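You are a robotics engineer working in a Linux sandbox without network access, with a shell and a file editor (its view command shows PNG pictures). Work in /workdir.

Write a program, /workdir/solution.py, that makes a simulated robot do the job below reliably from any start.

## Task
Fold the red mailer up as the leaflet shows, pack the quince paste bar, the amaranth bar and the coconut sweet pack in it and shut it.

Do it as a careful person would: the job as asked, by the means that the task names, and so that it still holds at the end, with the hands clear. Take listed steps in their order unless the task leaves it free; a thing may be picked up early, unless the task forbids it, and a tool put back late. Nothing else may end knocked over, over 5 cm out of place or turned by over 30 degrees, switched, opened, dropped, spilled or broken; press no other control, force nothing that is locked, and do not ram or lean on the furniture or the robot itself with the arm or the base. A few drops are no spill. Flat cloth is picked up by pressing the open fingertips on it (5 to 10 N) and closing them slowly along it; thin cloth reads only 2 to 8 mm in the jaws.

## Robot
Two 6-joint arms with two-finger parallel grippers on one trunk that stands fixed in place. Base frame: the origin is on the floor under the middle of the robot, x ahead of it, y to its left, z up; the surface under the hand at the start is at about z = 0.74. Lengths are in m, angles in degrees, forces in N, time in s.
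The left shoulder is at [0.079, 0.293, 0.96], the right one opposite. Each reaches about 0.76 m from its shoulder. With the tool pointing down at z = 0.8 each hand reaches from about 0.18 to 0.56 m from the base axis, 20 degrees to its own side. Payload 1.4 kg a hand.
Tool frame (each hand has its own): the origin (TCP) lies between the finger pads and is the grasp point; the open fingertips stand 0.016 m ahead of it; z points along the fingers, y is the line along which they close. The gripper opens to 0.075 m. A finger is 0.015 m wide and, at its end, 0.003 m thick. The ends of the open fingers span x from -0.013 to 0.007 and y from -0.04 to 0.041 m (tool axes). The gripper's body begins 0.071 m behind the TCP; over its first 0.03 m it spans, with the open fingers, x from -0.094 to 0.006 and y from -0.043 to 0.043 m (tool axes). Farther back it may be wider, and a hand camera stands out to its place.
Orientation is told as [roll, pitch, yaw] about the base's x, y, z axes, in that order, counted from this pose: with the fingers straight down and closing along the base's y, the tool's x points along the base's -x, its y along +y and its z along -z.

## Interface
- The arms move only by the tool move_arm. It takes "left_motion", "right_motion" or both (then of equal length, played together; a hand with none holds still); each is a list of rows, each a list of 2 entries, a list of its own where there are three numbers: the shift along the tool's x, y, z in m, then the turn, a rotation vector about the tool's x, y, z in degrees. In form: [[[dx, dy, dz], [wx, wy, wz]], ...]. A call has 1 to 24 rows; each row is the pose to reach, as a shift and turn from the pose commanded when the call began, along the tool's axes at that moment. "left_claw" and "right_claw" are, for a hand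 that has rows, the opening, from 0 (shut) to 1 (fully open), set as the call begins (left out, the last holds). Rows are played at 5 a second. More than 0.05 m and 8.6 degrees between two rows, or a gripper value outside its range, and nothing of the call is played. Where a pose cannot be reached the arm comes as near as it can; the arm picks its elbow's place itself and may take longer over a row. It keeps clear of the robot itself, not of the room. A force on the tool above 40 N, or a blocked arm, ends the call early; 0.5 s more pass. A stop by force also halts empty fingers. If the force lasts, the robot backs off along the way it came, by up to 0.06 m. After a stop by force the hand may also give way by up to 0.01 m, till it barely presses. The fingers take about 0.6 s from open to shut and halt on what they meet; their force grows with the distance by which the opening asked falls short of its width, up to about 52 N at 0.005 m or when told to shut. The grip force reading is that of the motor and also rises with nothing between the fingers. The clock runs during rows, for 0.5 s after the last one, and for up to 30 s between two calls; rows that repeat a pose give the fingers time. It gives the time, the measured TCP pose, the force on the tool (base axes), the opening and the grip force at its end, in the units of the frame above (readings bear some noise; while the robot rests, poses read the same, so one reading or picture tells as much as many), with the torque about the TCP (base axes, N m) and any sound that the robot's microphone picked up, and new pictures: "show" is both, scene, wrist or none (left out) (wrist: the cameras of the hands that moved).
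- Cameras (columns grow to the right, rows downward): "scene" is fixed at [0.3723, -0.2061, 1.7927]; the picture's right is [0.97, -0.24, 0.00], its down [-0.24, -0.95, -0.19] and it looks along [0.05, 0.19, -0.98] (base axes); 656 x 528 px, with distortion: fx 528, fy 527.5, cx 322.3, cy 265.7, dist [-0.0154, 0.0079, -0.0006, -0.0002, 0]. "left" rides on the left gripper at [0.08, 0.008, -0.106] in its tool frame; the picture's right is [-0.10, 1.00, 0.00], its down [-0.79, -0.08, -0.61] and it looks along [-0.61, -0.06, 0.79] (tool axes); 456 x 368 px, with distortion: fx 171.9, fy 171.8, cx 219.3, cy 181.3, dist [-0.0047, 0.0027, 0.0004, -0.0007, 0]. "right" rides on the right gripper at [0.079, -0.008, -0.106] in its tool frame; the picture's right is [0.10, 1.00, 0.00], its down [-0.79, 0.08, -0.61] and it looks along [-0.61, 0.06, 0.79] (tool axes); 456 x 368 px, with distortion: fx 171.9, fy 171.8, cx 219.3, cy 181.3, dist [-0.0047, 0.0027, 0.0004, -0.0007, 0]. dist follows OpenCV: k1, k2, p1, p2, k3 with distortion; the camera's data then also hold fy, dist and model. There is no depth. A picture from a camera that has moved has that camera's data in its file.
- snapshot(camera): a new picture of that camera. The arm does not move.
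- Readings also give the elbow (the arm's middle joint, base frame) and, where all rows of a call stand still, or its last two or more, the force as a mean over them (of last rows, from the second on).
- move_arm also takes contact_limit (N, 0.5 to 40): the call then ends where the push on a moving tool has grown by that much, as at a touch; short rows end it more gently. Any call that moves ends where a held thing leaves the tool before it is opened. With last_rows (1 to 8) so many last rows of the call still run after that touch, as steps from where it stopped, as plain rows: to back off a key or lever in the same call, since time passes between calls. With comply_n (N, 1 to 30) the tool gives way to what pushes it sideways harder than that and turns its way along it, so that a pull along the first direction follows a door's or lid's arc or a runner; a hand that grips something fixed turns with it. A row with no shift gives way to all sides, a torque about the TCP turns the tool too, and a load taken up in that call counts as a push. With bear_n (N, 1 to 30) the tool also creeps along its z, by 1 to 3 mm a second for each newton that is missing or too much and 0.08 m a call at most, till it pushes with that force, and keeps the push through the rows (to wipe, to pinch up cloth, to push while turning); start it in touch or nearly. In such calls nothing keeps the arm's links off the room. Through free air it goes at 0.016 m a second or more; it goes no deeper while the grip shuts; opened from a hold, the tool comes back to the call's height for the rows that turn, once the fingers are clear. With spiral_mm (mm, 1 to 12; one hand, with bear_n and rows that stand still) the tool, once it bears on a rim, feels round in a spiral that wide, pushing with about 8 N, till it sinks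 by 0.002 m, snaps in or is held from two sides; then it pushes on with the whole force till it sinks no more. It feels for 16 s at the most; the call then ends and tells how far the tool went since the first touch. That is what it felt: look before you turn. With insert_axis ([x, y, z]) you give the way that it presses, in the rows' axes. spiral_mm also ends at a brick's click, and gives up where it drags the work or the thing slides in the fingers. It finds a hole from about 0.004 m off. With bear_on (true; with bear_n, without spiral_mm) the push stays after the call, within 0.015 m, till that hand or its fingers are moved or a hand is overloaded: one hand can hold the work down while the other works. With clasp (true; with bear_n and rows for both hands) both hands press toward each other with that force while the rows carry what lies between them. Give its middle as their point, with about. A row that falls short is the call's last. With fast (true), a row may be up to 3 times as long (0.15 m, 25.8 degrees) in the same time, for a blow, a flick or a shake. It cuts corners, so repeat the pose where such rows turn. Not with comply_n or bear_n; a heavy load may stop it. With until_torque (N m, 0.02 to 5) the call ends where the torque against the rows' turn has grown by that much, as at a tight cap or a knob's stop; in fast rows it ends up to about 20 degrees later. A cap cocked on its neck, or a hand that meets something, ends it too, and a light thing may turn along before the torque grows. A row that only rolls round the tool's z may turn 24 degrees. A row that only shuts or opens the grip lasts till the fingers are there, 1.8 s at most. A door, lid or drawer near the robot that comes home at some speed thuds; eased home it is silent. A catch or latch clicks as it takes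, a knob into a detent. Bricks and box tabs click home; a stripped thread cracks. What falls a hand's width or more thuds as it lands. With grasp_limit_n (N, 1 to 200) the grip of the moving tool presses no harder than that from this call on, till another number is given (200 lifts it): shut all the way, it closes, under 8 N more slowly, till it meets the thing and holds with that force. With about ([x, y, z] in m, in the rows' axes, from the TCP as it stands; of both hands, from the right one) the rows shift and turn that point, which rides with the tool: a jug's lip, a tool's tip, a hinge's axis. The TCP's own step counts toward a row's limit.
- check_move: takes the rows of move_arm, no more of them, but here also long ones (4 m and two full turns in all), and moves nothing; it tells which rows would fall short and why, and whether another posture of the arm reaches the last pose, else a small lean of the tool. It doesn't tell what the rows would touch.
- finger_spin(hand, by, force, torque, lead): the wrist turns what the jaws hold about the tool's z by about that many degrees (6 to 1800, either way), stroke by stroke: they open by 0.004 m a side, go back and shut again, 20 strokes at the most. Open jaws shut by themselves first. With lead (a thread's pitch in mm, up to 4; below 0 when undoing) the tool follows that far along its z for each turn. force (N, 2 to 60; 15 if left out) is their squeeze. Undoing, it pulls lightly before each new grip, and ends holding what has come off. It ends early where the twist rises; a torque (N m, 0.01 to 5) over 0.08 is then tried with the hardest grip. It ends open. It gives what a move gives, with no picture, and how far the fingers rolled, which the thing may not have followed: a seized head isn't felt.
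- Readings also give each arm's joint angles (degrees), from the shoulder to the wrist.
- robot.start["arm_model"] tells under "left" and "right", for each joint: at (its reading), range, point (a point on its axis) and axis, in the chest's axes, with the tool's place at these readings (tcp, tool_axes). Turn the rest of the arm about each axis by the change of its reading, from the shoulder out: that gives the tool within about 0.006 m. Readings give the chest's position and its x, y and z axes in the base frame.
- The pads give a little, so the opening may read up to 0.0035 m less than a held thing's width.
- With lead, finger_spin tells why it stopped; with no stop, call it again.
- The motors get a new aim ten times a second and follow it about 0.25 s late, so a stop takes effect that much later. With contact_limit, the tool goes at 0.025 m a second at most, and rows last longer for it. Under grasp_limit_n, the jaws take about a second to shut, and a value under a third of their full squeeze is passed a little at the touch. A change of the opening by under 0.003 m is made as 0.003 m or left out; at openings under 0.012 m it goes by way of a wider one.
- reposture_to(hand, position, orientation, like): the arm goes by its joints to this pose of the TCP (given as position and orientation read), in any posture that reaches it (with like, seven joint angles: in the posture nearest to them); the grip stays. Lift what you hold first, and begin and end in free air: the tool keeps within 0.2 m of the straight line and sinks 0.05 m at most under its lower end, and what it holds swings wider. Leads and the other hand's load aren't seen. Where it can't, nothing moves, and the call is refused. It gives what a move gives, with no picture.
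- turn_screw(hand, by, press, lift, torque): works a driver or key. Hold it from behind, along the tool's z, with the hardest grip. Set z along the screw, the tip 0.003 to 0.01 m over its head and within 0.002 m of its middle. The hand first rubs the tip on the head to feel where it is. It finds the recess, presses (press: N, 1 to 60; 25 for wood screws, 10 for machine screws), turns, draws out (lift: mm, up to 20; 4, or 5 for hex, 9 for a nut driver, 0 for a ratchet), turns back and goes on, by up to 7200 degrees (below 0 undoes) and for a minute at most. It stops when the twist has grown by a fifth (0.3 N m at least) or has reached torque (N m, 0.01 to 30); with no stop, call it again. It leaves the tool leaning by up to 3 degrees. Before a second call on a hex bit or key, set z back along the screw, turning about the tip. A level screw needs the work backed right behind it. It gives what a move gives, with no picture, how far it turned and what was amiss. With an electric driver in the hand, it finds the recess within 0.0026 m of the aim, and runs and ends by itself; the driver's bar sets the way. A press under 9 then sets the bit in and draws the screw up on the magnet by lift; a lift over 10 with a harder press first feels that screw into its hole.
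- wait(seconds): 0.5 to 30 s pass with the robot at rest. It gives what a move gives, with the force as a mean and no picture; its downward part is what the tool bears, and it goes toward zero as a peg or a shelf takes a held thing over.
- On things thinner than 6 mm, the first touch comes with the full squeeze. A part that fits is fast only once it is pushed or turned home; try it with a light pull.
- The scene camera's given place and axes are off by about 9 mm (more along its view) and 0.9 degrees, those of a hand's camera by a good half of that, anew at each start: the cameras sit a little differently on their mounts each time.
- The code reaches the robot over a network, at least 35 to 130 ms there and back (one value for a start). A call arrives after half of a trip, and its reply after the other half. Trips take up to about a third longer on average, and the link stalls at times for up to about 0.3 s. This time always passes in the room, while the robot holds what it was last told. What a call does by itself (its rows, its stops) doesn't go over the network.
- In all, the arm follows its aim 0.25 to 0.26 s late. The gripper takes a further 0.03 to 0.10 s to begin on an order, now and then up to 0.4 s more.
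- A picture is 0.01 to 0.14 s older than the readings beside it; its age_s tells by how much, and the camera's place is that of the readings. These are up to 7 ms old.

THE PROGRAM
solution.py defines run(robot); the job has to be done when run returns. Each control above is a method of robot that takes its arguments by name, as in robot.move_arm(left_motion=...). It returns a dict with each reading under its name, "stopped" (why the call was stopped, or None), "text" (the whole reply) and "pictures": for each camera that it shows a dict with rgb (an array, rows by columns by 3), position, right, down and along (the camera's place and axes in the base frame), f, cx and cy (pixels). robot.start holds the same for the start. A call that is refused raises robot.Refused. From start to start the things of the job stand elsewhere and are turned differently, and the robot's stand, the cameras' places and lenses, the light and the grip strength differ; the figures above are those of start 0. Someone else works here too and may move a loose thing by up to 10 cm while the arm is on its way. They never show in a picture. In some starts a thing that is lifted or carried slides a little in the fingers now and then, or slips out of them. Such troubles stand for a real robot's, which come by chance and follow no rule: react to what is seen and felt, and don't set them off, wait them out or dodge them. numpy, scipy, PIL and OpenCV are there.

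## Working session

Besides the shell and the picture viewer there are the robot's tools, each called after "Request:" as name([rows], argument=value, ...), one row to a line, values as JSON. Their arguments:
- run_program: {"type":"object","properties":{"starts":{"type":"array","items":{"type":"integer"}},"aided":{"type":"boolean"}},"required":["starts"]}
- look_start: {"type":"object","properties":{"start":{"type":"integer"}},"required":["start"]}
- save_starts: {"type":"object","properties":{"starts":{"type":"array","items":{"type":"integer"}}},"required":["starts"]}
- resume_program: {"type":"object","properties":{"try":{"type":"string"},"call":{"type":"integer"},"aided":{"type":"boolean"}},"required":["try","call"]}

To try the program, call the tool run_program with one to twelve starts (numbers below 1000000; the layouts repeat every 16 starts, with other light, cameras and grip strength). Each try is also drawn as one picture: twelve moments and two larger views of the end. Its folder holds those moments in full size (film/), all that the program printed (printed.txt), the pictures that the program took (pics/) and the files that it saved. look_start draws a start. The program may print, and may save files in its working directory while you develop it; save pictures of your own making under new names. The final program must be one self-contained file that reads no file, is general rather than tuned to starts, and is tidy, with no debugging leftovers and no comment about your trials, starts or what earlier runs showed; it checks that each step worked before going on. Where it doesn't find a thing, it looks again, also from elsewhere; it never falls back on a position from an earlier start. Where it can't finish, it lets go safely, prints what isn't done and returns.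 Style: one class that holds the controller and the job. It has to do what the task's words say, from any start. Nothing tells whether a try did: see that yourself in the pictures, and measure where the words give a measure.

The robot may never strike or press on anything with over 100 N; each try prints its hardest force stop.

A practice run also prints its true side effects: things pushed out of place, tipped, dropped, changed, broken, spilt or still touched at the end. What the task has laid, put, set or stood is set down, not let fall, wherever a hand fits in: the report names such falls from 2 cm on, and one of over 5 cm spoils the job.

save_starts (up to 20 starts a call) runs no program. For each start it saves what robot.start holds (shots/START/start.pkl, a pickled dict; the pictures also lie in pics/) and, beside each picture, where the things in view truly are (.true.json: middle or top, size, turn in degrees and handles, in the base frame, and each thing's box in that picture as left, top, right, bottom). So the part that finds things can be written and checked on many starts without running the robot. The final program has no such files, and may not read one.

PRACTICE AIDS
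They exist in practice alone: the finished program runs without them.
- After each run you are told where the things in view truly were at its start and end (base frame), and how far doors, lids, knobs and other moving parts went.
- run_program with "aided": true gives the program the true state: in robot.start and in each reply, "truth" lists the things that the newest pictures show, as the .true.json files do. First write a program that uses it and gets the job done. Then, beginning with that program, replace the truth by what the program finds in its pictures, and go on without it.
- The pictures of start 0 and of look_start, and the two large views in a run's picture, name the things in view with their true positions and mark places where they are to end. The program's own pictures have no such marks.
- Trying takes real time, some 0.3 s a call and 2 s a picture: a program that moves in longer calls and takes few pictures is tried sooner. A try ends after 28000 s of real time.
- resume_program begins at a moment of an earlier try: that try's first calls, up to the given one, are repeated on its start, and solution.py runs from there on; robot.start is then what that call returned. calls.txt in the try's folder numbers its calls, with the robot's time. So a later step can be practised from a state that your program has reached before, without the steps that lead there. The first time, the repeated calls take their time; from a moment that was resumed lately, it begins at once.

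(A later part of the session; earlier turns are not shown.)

View /tmp/leaf.png

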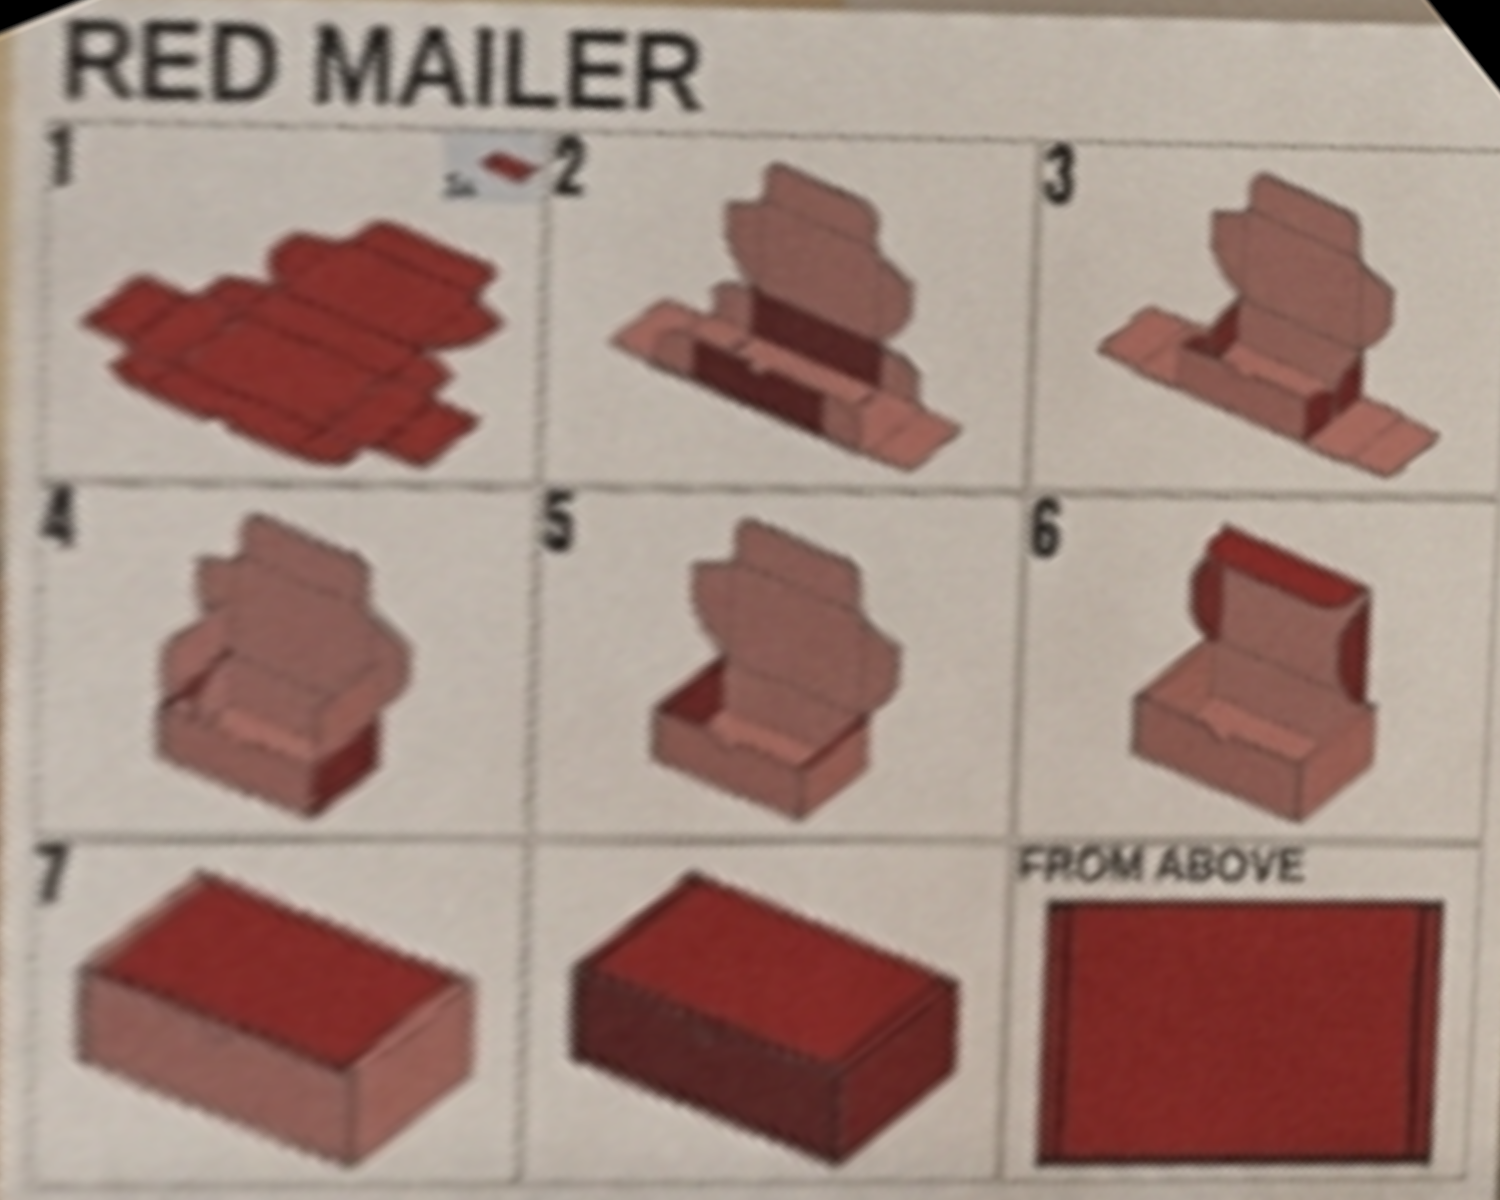

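```bash
mkdir -p /workdir/dev; cd /workdir; cat > dev/geo0.py <<'E'
import json,numpy as np,pickle,cv2
from collections import defaultdict
acc=defaultdict(list)
poses={}
for s in range(16):
    T={}
    for c in ['scene','left','right']:
        for t in json.load(open(f'shots/{s}/pics/000_{c}.true.json'))['things']: T[t['name']]=t
    m=T['red mailer'];c=np.array(m['centre'])
    # yaw refined from the lid / walls
    y=np.radians(m['yaw'])
    R=np.array([[np.cos(y),-np.sin(y),0],[np.sin(y),np.cos(y),0],[0,0,1]])
    L={n:R.T@(np.array(t['centre'])-c) for n,t in T.items() if 'pivot' in t}
    dy=[]
    for n,p in L.items():
        if any(k in n for k in['inner','outer','top']): dy.append((p[1]*np.sign(p[0]),abs(p[0])))
        elif 'ear' not in n and 'wing' not in n: dy.append((-p[0]*np.sign(p[1]),abs(p[1])))
    dy=np.array(dy); y+= (dy[:,0]*dy[:,1]).sum()/(dy[:,1]**2).sum()
    poses[s]=(c[0],c[1],y)
    R=np.array([[np.cos(y),-np.sin(y),0],[np.sin(y),np.cos(y),0],[0,0,1]])
    for n,t in T.items():
        if 'pivot' in t:
            acc[n].append(np.r_[R.T@(np.array(t['centre'])-c),R.T@(np.array(t['pivot'])-c),R.T@np.array(t['axis']), R.T@(np.array(t['handles'][0])-c) if 'handles' in t else [0,0,0]])
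        if 'inside' in n: acc[n].append(R.T@(np.array(t['top'])-c))
np.set_printoptions(precision=1,suppress=True,linewidth=200)
for n in sorted(acc):
    a=np.mean(acc[n],0)*1000
    print(n,len(acc[n]),a[:2],a[3:5],a[6:8]/1000,a[9:11])
pickle.dump(poses,open('dev/poses.pkl','wb'))
E
python3 dev/geo0.py
cat > dev/rect.py <<'E'
import pickle,numpy as np,cv2
poses=pickle.load(open('dev/poses.pkl','rb'))
def proj(p,P):
    d=P-p['position'];z=d@p['along'];x=d@p['right']/z;y=d@p['down']/z
    k1,k2,p1,p2,k3=p['dist'];r2=x*x+y*y;f=1+k1*r2+k2*r2*r2
    xd=x*f+2*p1*x*y+p2*(r2+2*x*x);yd=y*f+p1*(r2+2*y*y)+2*p2*x*y
    return np.stack([p['f']*xd+p['cx'],p['fy']*yd+p['cy']],-1)
S=2.5
xs=(np.arange(int(520*S))/S-260)/1000; ys=(330-np.arange(int(480*S))/S)/1000
X,Y=np.meshgrid(xs,ys)
ims={}
for s in range(16):
    p=pickle.load(open(f'shots/{s}/start.pkl','rb'))['pictures']['scene']
    cx,cy,y=poses[s]
    P=np.stack([cx+X*np.cos(y)-Y*np.sin(y),cy+X*np.sin(y)+Y*np.cos(y),X*0+0.743],-1)
    uv=proj(p,P).astype(np.float32)
    ims[s]=cv2.remap(p['rgb'][...,::-1].copy(),uv[...,0],uv[...,1],cv2.INTER_CUBIC)
    cv2.imwrite(f'/tmp/rect{s}.png',ims[s])
E
python3 dev/rect.py
```

```text
red mailer back wall 15 [-0.1 88. ] [-0. 59.] [ 1. -0.] [0. 0.]
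red mailer front wall 11 [  0.  -87.8] [ -0.1 -59. ] [-1.  0.] [0. 0.]
red mailer inside 16 [0.  3.9] [] [] []
red mailer left back ear 11 [-121.    86.7] [-94.7  88.6] [0. 1.] [-141.9   82.9]
red mailer left front ear 12 [-121.1  -86.6] [-95.  -88.8] [0. 1.] [-142.   -82.6]
red mailer left inner wall 12 [-191.6   -0. ] [-163.    -0.1] [0. 1.] [-212.3   -0. ]
red mailer left lid wing 9 [-108.2  175.7] [-86.9 172.8] [0. 1.] [-127.8  188. ]
red mailer left outer wall 12 [-127.6    0. ] [-98.2  -0.1] [0. 1.] [0. 0.]
red mailer left wall top 11 [-159.7    0. ] [-156.3   -0.1] [0. 1.] [0. 0.]
red mailer lid 9 [  0.  174.3] [ -0.1 116.9] [ 1. -0.] [0. 0.]
red mailer right back ear 11 [120.8  86.5] [94.7 88.8] [-0. -1.] [141.9  82.6]
red mailer right front ear 10 [121.  -86.8] [ 94.8 -88.9] [-0. -1.] [141.8 -82.8]
red mailer right inner wall 11 [191.7   0.1] [163.1   0. ] [-0. -1.] [212.4  -0. ]
red mailer right lid wing 9 [108.6 175.5] [ 87.  172.7] [-0. -1.] [128.1 188. ]
red mailer right outer wall 12 [127.5   0. ] [98.2 -0.1] [-0. -1.] [0. 0.]
red mailer right wall top 12 [159.7  -0. ] [156.3  -0.1] [-0. -1.] [0. 0.]
red mailer tuck flap 9 [  0.1 257.3] [  0.1 231.6] [ 1. -0.] [  0.  274.6]
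```

View /tmp/rect1.png

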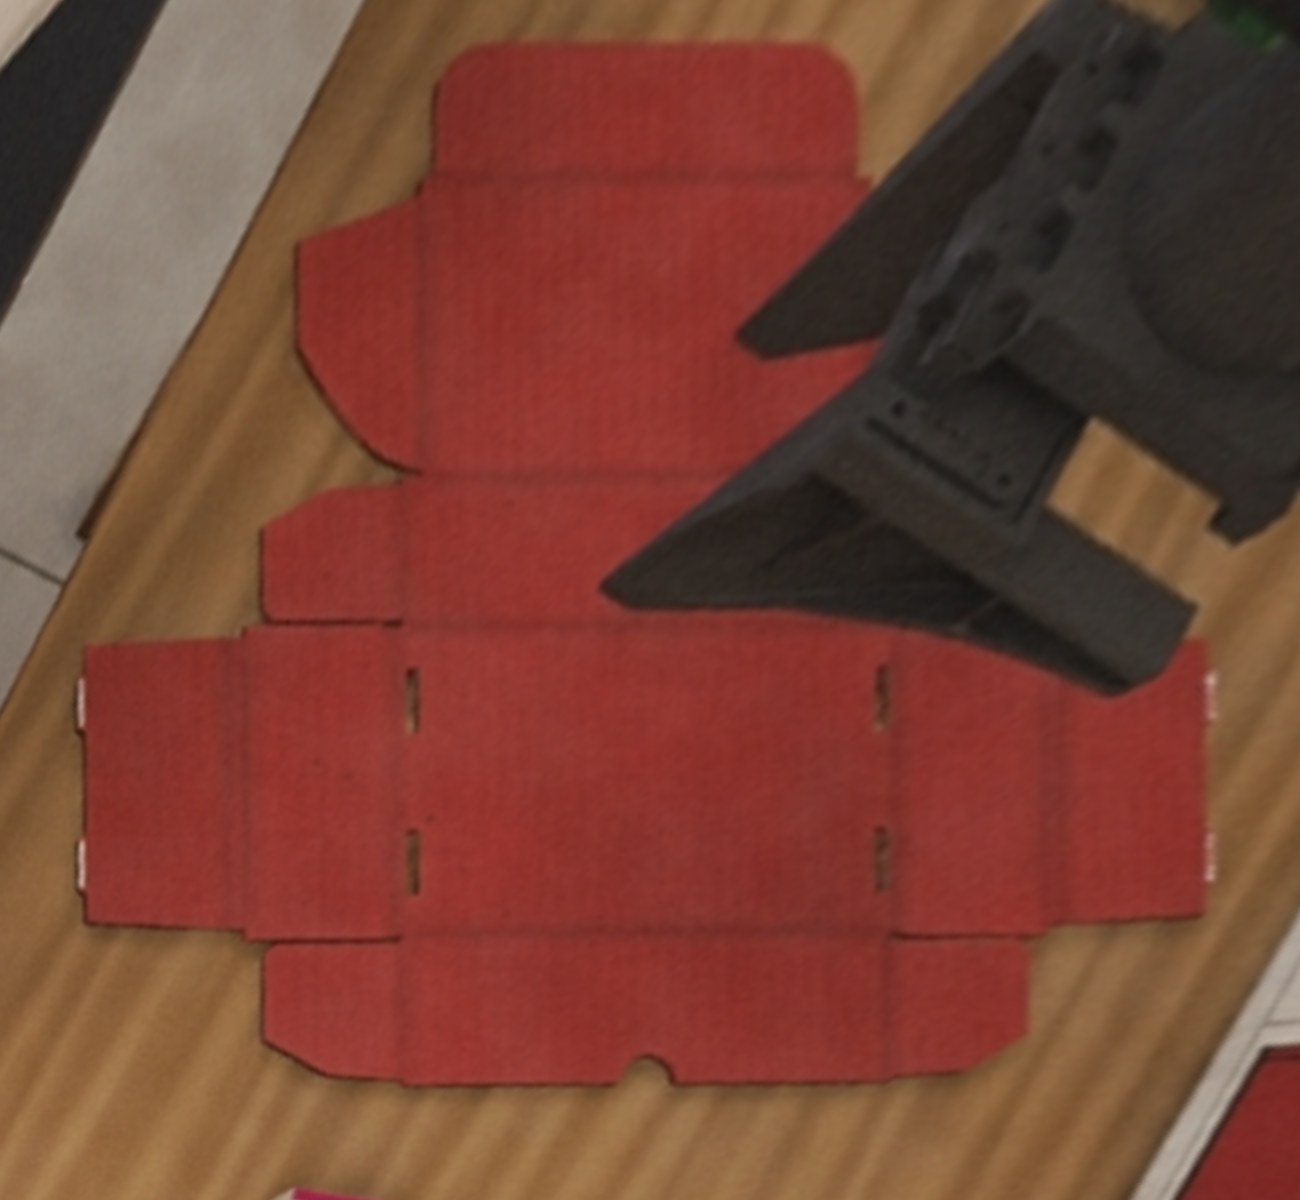

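```bash
cd /workdir; cat > dev/kin.py <<'E'
import numpy as np
from scipy.spatial.transform import Rotation as Rot
R0=np.diag([-1.,1.,-1.])
def rpy2R(o): return Rot.from_euler('xyz',o,degrees=True).as_matrix()@R0
def R2rpy(R): return Rot.from_matrix(R@R0.T).as_euler('xyz',degrees=True)
def rv(R): return Rot.from_matrix(R).as_rotvec()
def rm(v): return Rot.from_rotvec(v).as_matrix()
IDX=[0,1,3,4,5,6]
class Arm:
    def __init__(s,m,chest=(0,0,0.96)):
        s.at=np.radians(m['at'])[IDX]; s.ax=np.array(m['axis'])[IDX]; s.ax/=np.linalg.norm(s.ax,axis=1)[:,None]
        s.pt=np.array(m['point'])[IDX]+chest; s.rng=np.radians(m['range'])[IDX]
        s.tcp=np.array(m['tcp'])+chest; s.R=Rot.from_matrix(np.array(m['tool_axes']).T).as_matrix()
    def fk(s,q,full=False):
        R=np.eye(3);t=np.zeros(3);A=[];P=[]
        for i in range(6):
            A.append(R@s.ax[i]);P.append(R@s.pt[i]+t)
            Ri=rm(s.ax[i]*(q[i]-s.at[i]))
            t=R@(s.pt[i]-Ri@s.pt[i])+t;R=R@Ri
        p=R@s.tcp+t
        if full: return p,R@s.R,np.array(A),np.array(P)
        return p,R@s.R
    def jac(s,q):
        p,R,A,P=s.fk(q,True)
        return np.vstack([np.cross(A,p-P).T,A.T])
    def ik(s,p,R,q0=None,it=60):
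        q=np.array(s.at if q0 is None else q0,float)
        for _ in range(it):
            pp,RR,A,P=s.fk(q,True)
            e=np.r_[p-pp,0.2*rv(R@RR.T)]
            if np.linalg.norm(e)<1e-5: break
            J=np.vstack([np.cross(A,pp-P).T,0.2*A.T])
            d=J.T@np.linalg.solve(J@J.T+1e-4*np.eye(6),e)
            q=np.clip(q+d*min(1,0.4/np.abs(d).max()),s.rng[:,0],s.rng[:,1])
        return q,np.linalg.norm(e)
E
cat > solution.py <<'E'
import sys,os,time,pickle
sys.path.insert(0,'/workdir/dev')
import numpy as np
from kin import *
def run(robot):
    print(os.getcwd(), [a for a in dir(robot) if not a.startswith('_')])
    s=robot.start
    print(s.keys())
    t=time.time()
    r=robot.move_arm(left_motion=[[[0,0.04*i,0],[0,0,0]] for i in range(1,6)],right_motion=[[[0,-0.04*i,0],[0,0,0]] for i in range(1,6)])
    print(time.time()-t, r['text'], r.keys())
    t=time.time()
    r=robot.snapshot(camera='scene'); print(time.time()-t, r['text'], r.keys())
    print(r.get('truth'))
    t=time.time()
    r=robot.wait(seconds=5); print(time.time()-t, r['text'], r.keys())
    t=time.time()
    r=robot.check_move(left_motion=[[[0,0.04*i,0],[0,0,0]] for i in range(1,26,5)]); print(time.time()-t, r)
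    t=time.time()
    r=robot.reposture_to(hand='right',position=[0.35,-0.2,0.85],orientation=[0,0,0]); print(time.time()-t, r['text'])
    t=time.time()
    r=robot.snapshot(camera='right'); print(time.time()-t, r['text'], r.keys())
    r=robot.move_arm(right_motion=[[[0,0,0],[0,0,0]]]*3,right_claw=0,show='both'); print(time.time()-t, r['text'])
    r=robot.reposture_to(hand='right',position=[0.45,-0.15,0.88],orientation=[0,-90,30]); print(time.time()-t, r['text'])
    r=robot.snapshot(camera='scene')
    r=robot.reposture_to(hand='right',position=[0.45,-0.15,0.88],orientation=[90,0,0]); print(time.time()-t, r['text'])
    r=robot.snapshot(camera='scene')
E
```

```text
(no output)
```

Request:
run_program(starts=[1], aided=true)

```text
start 1: the program crashed; ended at 10 s after 8 calls; force stops 0; side effects: none; picture: runs/002_start1/film.png
truly, at the start (base frame, m): red mailer middle [0.465, -0.091, 0.741], turned 28.0 degrees; quince paste bar middle [0.363, 0.269, 0.75], turned -73.0 degrees; red mailer inside top [0.464, -0.088, 0.743], turned 28.0 degrees; amaranth bar middle [0.551, 0.308, 0.749], turned 145.0 degrees; coconut sweet pack middle [0.444, -0.336, 0.749], turned 18.0 degrees; red mailer tuck flap middle [0.346, 0.136, 0.741], turned to -0.0 degrees (shut 90.0, open 0.0); red mailer left outer wall middle [0.352, -0.151, 0.741], turned to -0.0 degrees (shut 90.0, open 0.0); red mailer left wall top middle [0.324, -0.166, 0.741], turned to 0.0 degrees (shut 90.0, open 0.0); red mailer left inner wall middle [0.296, -0.18, 0.741], turned to 0.0 degrees (shut 90.0, open 0.0); red mailer left front ear middle [0.399, -0.224, 0.741], turned to -0.0 degrees (shut 90.0, open 0.0); red mailer lid middle [0.384, 0.063, 0.741],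 turned to -0.0 degrees (shut 90.0, open 0.0); red mailer left lid wing middle [0.288, 0.014, 0.741], turned to 0.0 degrees (shut 90.0, open 0.0); red mailer left back ear middle [0.318, -0.071, 0.741], turned to 0.0 degrees (shut 90.0, open 0.0); red mailer back wall middle [0.424, -0.013, 0.741], turned to -0.0 degrees (shut 90.0, open 0.0); red mailer front wall middle [0.506, -0.169, 0.741], turned to 0.0 degrees (shut 90.0, open 0.0); red mailer right lid wing middle [0.48, 0.115, 0.741], turned to 0.0 degrees (shut 90.0, open 0.0)
truly, at the end (base frame, m): red mailer middle [0.465, -0.091, 0.741], turned 28.0 degrees; quince paste bar middle [0.363, 0.269, 0.75], turned -73.0 degrees; red mailer inside top [0.464, -0.088, 0.743], turned 28.0 degrees; amaranth bar middle [0.551, 0.308, 0.749], turned 145.0 degrees; coconut sweet pack middle [0.444, -0.336, 0.749], turned 18.0 degrees; red mailer left wall top middle [0.324, -0.166, 0.741], turned to 0.0 degrees (shut 90.0, open 0.0); red mailer left front ear middle [0.399, -0.224, 0.741], turned to -0.0 degrees (shut 90.0, open 0.0); red mailer left outer wall middle [0.352, -0.151, 0.741], turned to -0.0 degrees (shut 90.0, open 0.0); red mailer left inner wall middle [0.296, -0.18, 0.741], turned to 0.0 degrees (shut 90.0, open 0.0); red mailer left back ear middle [0.318, -0.071, 0.741], turned to 0.0 degrees (shut 90.0, open 0.0); red mailer front wall middle [0.506, -0.169, 0.741], turned to 0.0 degrees (shut 90.0, open 0.0); red mailer back wall middle [0.424, -0.013, 0.741], turned to -0.0 degrees (shut 90.0, open 0.0); red mailer left lid wing middle [0.288, 0.014, 0.741], turned to 0.0 degrees (shut 90.0, open 0.0); red mailer tuck flap middle [0.346, 0.136, 0.741], turned to -0.0 degrees (shut 90.0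, open 0.0); red mailer lid middle [0.384, 0.063, 0.741], turned to -0.0 degrees (shut 90.0, open 0.0); red mailer right front ear middle [0.613, -0.112, 0.741], turned to -0.0 degrees (shut 90.0, open 0.0)
truly, parts that move: red mailer tuck flap turns from 90 (shut) to 0 (open) degrees: -0 at the start, -0 to -0 on the way, -0 at the end; red mailer left outer wall turns from 90 (shut) to 0 (open) degrees: -0 at the start, -0 to -0 on the way, -0 at the end; red mailer left wall top turns from 90 (shut) to 0 (open) degrees: 0 at the start, 0 to 0 on the way, 0 at the end; red mailer left inner wall turns from 90 (shut) to 0 (open) degrees: 0 at the start, 0 to 0 on the way, 0 at the end; red mailer left front ear turns from 90 (shut) to 0 (open) degrees: -0 at the start, -0 to -0 on the way, -0 at the end; red mailer lid turns from 90 (shut) to 0 (open) degrees: -0 at the start, -0 to -0 on the way, -0 at the end; red mailer left lid wing turns from 90 (shut) to 0 (open) degrees: 0 at the start, 0 to 0 on the way, 0 at the end; red mailer left back ear turns from 90 (shut) to 0 (open) degrees: 0 at the start, 0 to 0 on the way, 0 at the end
en': [90.0, 0.0]}, {'name': 'red mailer back wall', 'centre': [0.424, -0.013, 0.741], 'moves': 'turns', 'axis': [0.89, 0.46, 0.0], 'pivot': [0.438, -0.039, 0.741], 'now': -0.0, 'shut_open': [90.0, 0.0]}], 'pictures': {}}
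1.3404192924499512 t: 8.5
left_position: [0.3204, 0.2993, 0.954]
left_orientation: [0.4, -0.2, 0.1]
left_ft_force: [0.1, -0.2, 0.4]
left_wrist_torque: [0.01, 0.02, 0.02]
left_opening: 0.075
left_grip_force: 0.0
left_joint angles: [0.4, 7.1, 0.0, 103.0, 69.7, 90.4, 0.4]
left_elbow: [0.1119, 0.3001, 1.222]
right_position: [0.3504, -0.1999, 0.8507]
right_orientation: [0.3, -0.2, -0.1]
right_ft_force: [2.3, 0.1, -0.2]
right_wrist_torque: [-0.03, 0.02, 0.05]
right_opening: 0.075
right_grip_force: 0.2
right_joint angles: [16.6, 22.8, 0.0, 107.4, 49.5, 89.8, 16.7]
right_elbow: [0.177, -0.2649, 1.203]
chest position: [0.0002, 0.0002, 0.96]
chest axes: [[1.0, 0.0, 0.0], [0.0, 1.0, 0.0], [0.0, 0.0, 1.0]]
0.8369638919830322 taken dict_keys(['stopped', 'text', 'taken', 'truth', 'pictures'])
3.806260108947754 t: 10.2
left_position: [0.3204, 0.2991, 0.954]
left_orientation: [0.4, -0.2, 0.0]
left_ft_force: [-0.1, -0.5, 1.0]
left_mean force: [0.84, 0.1, 0.09]
left_wrist_torque: [0.07, 0.0, 0.02]
left_opening: 0.075
left_grip_force: 0.0
left_joint angles: [0.4, 7.1, 0.0, 103.0, 69.7, 90.4, 0.4]
left_elbow: [0.1119, 0.3001, 1.222]
right_position: [0.3501, -0.2, 0.8505]
right_orientation: [0.1, 0.0, 0.0]
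right_ft_force: [0.4, 0.3, -0.1]
right_mean force: [-0.26, 0.06, -0.21]
right_wrist_torque: [-0.01, -0.02, 0.0]
right_opening: 0.0
right_grip_force: 43.4
right_joint angles: [16.6, 22.9, 0.0, 107.3, 49.8, 89.9, 16.6]
right_elbow: [0.178, -0.2649, 1.2029]
right joints allow a turn about the tool's z of: [100.0, -140.0]
chest position: [0.0002, 0.0002, 0.96]
chest axes: [[1.0, 0.0, 0.0], [0.0, 1.0, 0.0], [0.0, 0.0, 1.0]]
Traceback (most recent call last):
  File "solution.py", line 24, in run
    r=robot.reposture_to(hand='right',position=[0.45,-0.15,0.88],orientation=[0,-90,30]); print(time.time()-t, r['text'])
Refused: it found no way there; nothing moved
```

```bash
cd /workdir; ls -R runs | head -50; cut -c1-400 runs/002_start1/printed.txt | head -70; cat runs/002_start1/calls.txt | cut -c1-200
```

```text
runs:
002_start1

runs/002_start1:
calls.txt
film
film.png
pics
printed.txt
solution.py

runs/002_start1/film:
00_0s.png
01_0s.png
02_2s.png
03_2s.png
04_2s.png
05_7s.png
06_7s.png
07_10s.png
08_10s.png
09_10s.png
10_10s.png
11_10s.png

runs/002_start1/pics:
000_left.json
000_left.png
000_right.json
000_right.png
000_scene.json
000_scene.png
002_scene.json
002_scene.png
007_right.json
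007_right.png
008_right.json
008_right.png
008_scene.json
008_scene.png
/workdir/runs/002_start1 ['Refused', 'start']
dict_keys(['stopped', 'text', 't', 'left_position', 'left_orientation', 'left_ft_force', 'left_wrist_torque', 'left_opening', 'left_grip_force', 'left_joint angles', 'left_elbow', 'right_position', 'right_orientation', 'right_ft_force', 'right_wrist_torque', 'right_opening', 'right_grip_force', 'right_joint angles', 'right_elbow', 'chest position', 'chest axes', 'truth', 'pictures', 'arm_model'])
1.4920401573181152 t: 1.6
left_position: [0.3204, 0.2987, 0.9541]
left_orientation: [0.4, -0.2, 0.0]
left_ft_force: [-0.9, -0.8, 0.1]
left_wrist_torque: [0.02, 0.03, 0.02]
left_opening: 0.075
left_grip_force: 0.1
left_joint angles: [0.5, 7.1, 0.0, 102.9, 69.7, 90.4, 0.5]
left_elbow: [0.1129, 0.3001, 1.222]
right_position: [0.3521, -0.3732, 0.9508]
right_orientation: [0.0, -0.3, 0.1]
right_ft_force: [-1.5, 0.2, -1.2]
right_wrist_torque: [-0.07, -0.02, -0.04]
right_opening: 0.075
right_grip_force: 0.1
right_joint angles: [-12.3, 15.7, 0.0, 93.2, 70.8, 89.9, -12.4]
right_elbow: [0.149, -0.3189, 1.214]
left joints allow a turn about the tool's z of: [120.0, -120.0]
right joints allow a turn about the tool's z of: [140.0, -110.0]
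chest position: [0.0002, 0.0002, 0.96]
chest axes: [[1.0, 0.0, 0.0], [0.0, 1.0, 0.0], [0.0, 0.0, 1.0]] dict_keys(['stopped', 'text', 't', 'left_position', 'left_orientation', 'left_ft_force', 'left_wrist_torque', 'left_opening', 'left_grip_force', 'left_joint angles', 'left_elbow', 'right_position', 'right_orientation', 'right_ft_force', 'right_wrist_torque', 'right_opening', 'right_grip_force', 'right_joint angles', 'right_elbow', "le
1.4133951663970947 taken dict_keys(['stopped', 'text', 'taken', 'truth', 'pictures'])
[{'name': 'red mailer', 'centre': [0.465, -0.091, 0.741], 'size': [0.196, 0.118, 0.003], 'yaw': 28.0, 'tilt': 0, 'foot_top_z': [0.74, 0.743]}, {'name': 'quince paste bar', 'centre': [0.363, 0.269, 0.75], 'size': [0.044, 0.085, 0.02], 'yaw': -73.0, 'tilt': 0, 'foot_top_z': [0.74, 0.76]}, {'name': 'red mailer inside', 'top': [0.464, -0.088, 0.743], 'size': [0.152, 0.091], 'yaw': 28.0}, {'name': 'ama
5.0819056034088135 t: 7.3
left_position: [0.3203, 0.2991, 0.9541]
left_orientation: [0.4, -0.2, 0.0]
left_ft_force: [0.6, 0.6, -0.2]
left_mean force: [0.83, 0.07, 0.18]
left_wrist_torque: [0.02, -0.03, -0.02]
left_opening: 0.075
left_grip_force: 0.0
left_joint angles: [0.4, 7.1, 0.0, 103.0, 69.7, 90.4, 0.4]
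left_elbow: [0.1119, 0.3001, 1.222]
right_position: [0.3522, -0.3734, 0.9509]
right_orientation: [0.0, -0.3, 0.0]
right_ft_force: [-1.3, 0.9, -0.4]
right_mean force: [-1.63, 0.24, -0.52]
right_wrist_torque: [-0.06, -0.02, -0.01]
right_opening: 0.075
right_grip_force: 0.1
right_joint angles: [-12.3, 15.7, 0.0, 93.2, 70.8, 90.0, -12.4]
right_elbow: [0.149, -0.3199, 1.2139]
chest position: [0.0002, 0.0002, 0.96]
chest axes: [[1.0, 0.0, 0.0], [0.0, 1.0, 0.0], [0.0, 0.0, 1.0]] dict_keys(['stopped', 'text', 't', 'left_position', 'left_orientation', 'left_ft_force', 'left_mean force', 'left_wrist_torque', 'left_opening', 'left_grip_force', 'left_joint angles', 'left_elbow', 'right_position', 'right_orientation', 'right_ft_force', 'right_mean force', 'right_wrist_torque', 'right_opening', 'right_grip_force', '
0.9946026802062988 {'stopped': None, 'text': 'left hand would fall short: row 3, 4, 5 (row 3: joint 4 at its end (1 is at the shoulder); short by 0.089 m and 0.0 degrees; no clear posture reaches the last pose from here)', 'left hand would fall short': 'row 3, 4, 5 (row 3: joint 4 at its end (1 is at the shoulder); short by 0.089 m and 0.0 degrees; no clear posture reaches the last pose from here)
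1.3404192924499512 t: 8.5
left_position: [0.3204, 0.2993, 0.954]
left_orientation: [0.4, -0.2, 0.1]
left_ft_force: [0.1, -0.2, 0.4]
left_wrist_torque: [0.01, 0.02, 0.02]
left_opening: 0.075
left_grip_force: 0.0
left_joint angles: [0.4, 7.1, 0.0, 103.0, 69.7, 90.4, 0.4]
left_elbow: [0.1119, 0.3001, 1.222]
right_position: [0.3504, -0.1999, 0.8507]
right_orientation: [0.3, -0.2, -0.1]
right_ft_force: [2.3, 0.1, -0.2]
right_wrist_torque: [-0.03, 0.02, 0.05]
right_opening: 0.075
right_grip_force: 0.2
right_joint angles: [16.6, 22.8, 0.0, 107.4, 49.5, 89.8, 16.7]
right_elbow: [0.177, -0.2649, 1.203]
chest position: [0.0002, 0.0002, 0.96]
chest axes: [[1.0, 0.0, 0.0], [0.0, 1.0, 0.0], [0.0, 0.0, 1.0]]
0.8369638919830322 taken dict_keys(['stopped', 'text', 'taken', 'truth', 'pictures'])
3.806260108947754 t: 10.2
left_position: [0.3204, 0.2991, 0.954]
left_orientation: [0.4, -0.2, 0.0]
1 1.6 s move_arm
2 1.7 s snapshot
3 7.3 s wait
4 7.4 s check_move
5 8.5 s reposture_to
6 8.6 s snapshot
7 10.2 s move_arm
```

```bash
cd /workdir; python3 -c "
from PIL import Image
a=Image.open('runs/002_start1/pics/007_right.png').resize((912,736),Image.BICUBIC);b=Image.open('runs/002_start1/pics/008_right.png').resize((912,736),Image.BICUBIC)
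im=Image.new('RGB',(1824,736));im.paste(a,(0,0));im.paste(b,(912,0));im.save('/tmp/a.png')"
```

```text
(no output)
```

View /tmp/a.png

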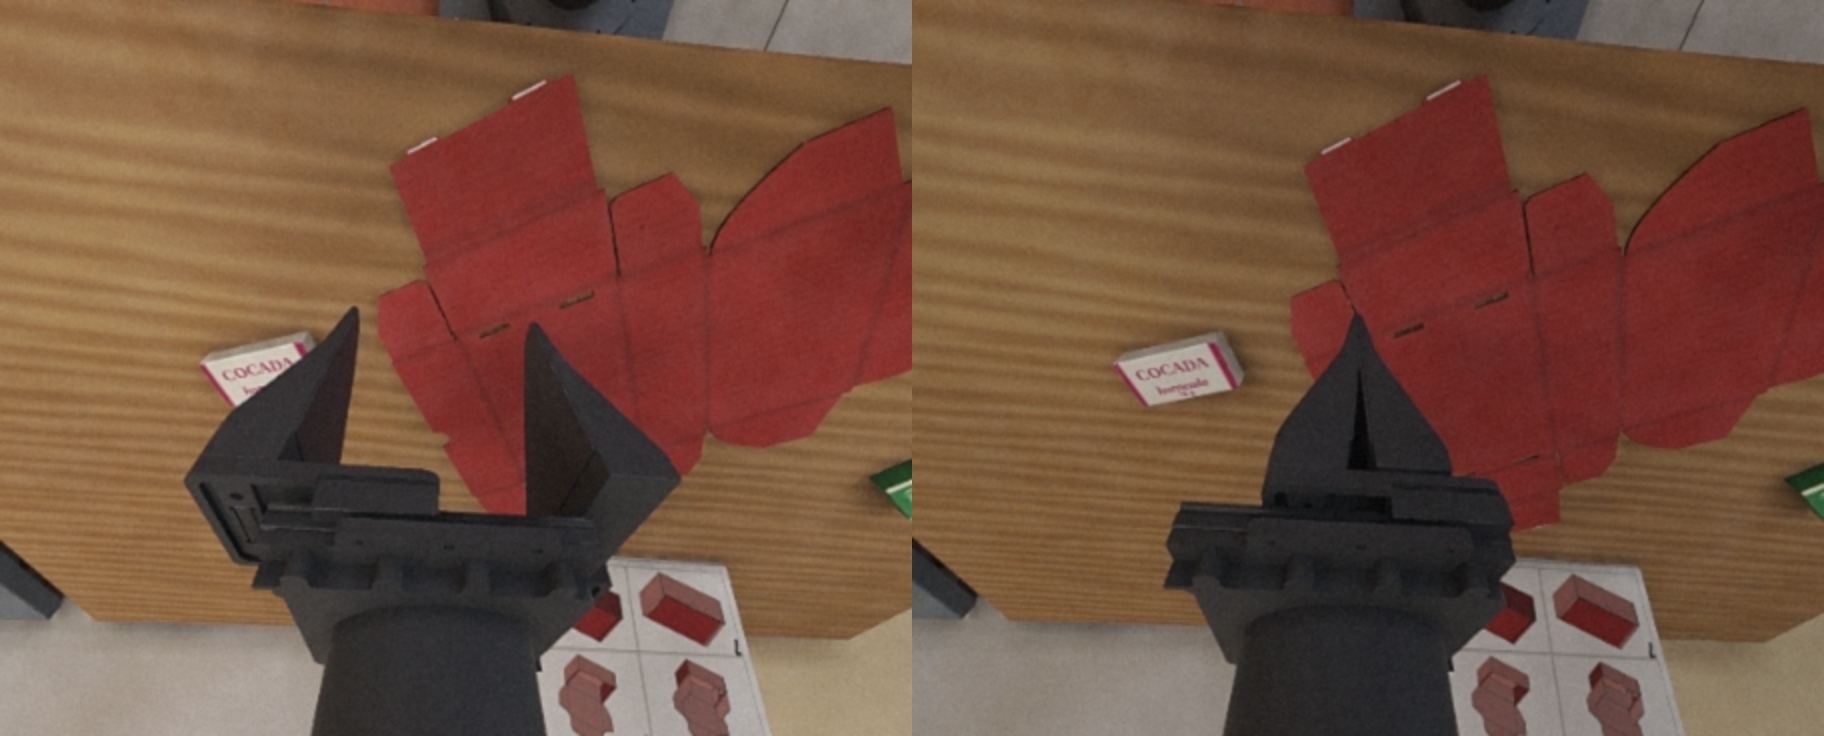

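```bash
cd /workdir; cat > dev/templ.py <<'E'
import cv2,numpy as np
from scipy.optimize import least_squares
S=2.5
half=[(0,-105),(8,-108),(12,-116.5),(97,-116.5),(98,-115),(128,-113),(152,-100),(152,-66),(148,-62),(156,-60),(157,-57),(220,-54),(220,54),(157,57),(156,60),(148,62),(152,66),(152,100),(128,113),(98,115),(88,118),(110,128),(137,163),(137,207),(87,223),(87,231),(84,232),(84,265),(78,278),(64,284),(0,284)]
poly=np.array(half+[(-u,v) for u,v in half[::-1][1:-1]],float)
def topx(P): return np.c_[(P[:,0]+260)*S,(330-P[:,1])*S]
M=np.zeros((1200,1300),np.uint8);cv2.fillPoly(M,[np.round(topx(poly)*16).astype(np.int32)],255,cv2.LINE_AA,4)
acc=np.zeros((1200,1300,3));W=np.zeros((1200,1300))
for s in range(16):
    im=cv2.imread(f'/tmp/rect{s}.png').astype(np.float32)
    b,g,r=cv2.split(im)
    red=np.clip(((r-g)/(r+g+1)-(g-b)/(g+b+1)-0.05)/0.3,0,1)
    dark=(im.max(2)-im.min(2))/(im.max(2)+1)<0.3
    ok=cv2.erode((~dark).astype(np.uint8),np.ones((15,15)))
    H=np.eye(3,dtype=np.float32)
    try:
        for sg in [25,10,4]:
            cc,H=cv2.findTransformECC(cv2.GaussianBlur(M.astype(np.float32)/255,(0,0),sg),cv2.GaussianBlur(red,(0,0),sg),H,cv2.MOTION_HOMOGRAPHY,(3,50,1e-5),cv2.erode(ok,np.ones((int(sg*2),int(sg*2)))),1)
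    except Exception as e: print(s,'fail');continue
    print(s,round(cc,3),(ok*(M>0)).sum()/(M>0).sum())
    if cc<0.96: continue
    w=cv2.warpPerspective(ok.astype(np.float32),H,(1300,1200),flags=cv2.WARP_INVERSE_MAP|1)
    i2=cv2.warpPerspective(im,H,(1300,1200),flags=cv2.WARP_INVERSE_MAP|2)
    i2*=140/np.median(i2[...,2][(M>0)&(w>0.9)])
    acc+=i2*w[...,None];W+=w
a=acc+acc[:,::-1];w=W+W[:,::-1]
a=a/(w[...,None]+1e-6)
a=np.clip(a+2*(a-cv2.GaussianBlur(a,(0,0),4)),0,255).astype(np.uint8)
a=cv2.resize(a[60:1160,620:1260],None,fx=1.6,fy=1.6,interpolation=cv2.INTER_CUBIC)
for u in range(0,240,20):
    x=int(((u+260)*S-620)*1.6);cv2.line(a,(x,0),(x,12),(255,255,255));cv2.putText(a,str(u),(x,26),0,0.5,(255,255,255))
    for v in range(-120,300,20): cv2.circle(a,(x,int(((330-v)*S-60)*1.6)),1,(255,255,0),-1)
for v in range(-120,300,20):
    y=int(((330-v)*S-60)*1.6);cv2.putText(a,str(v),(0,y),0,0.5,(255,255,255))
cv2.imwrite('/tmp/a.png',a)
E
python3 dev/templ.py
```

```text
0 0.991 0.762394896311673
1 0.982 0.8827268247677759
2 0.988 0.9396453209200898
3 0.966 0.9027070097083307
4 0.991 0.9508817177245182
5 0.986 0.8832628273678472
6 0.982 0.6230289782139188
7 0.99 0.7690418527604789
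8 0.992 0.5668129206768573
9 0.939 0.858766591180726
10 0.993 0.9908931978780063
11 0.972 0.691434180453335
12 0.983 0.7020454593109811
13 0.959 0.7478651632383468
14 0.965 0.6678893816443354
15 0.963 0.6584588811306117
```

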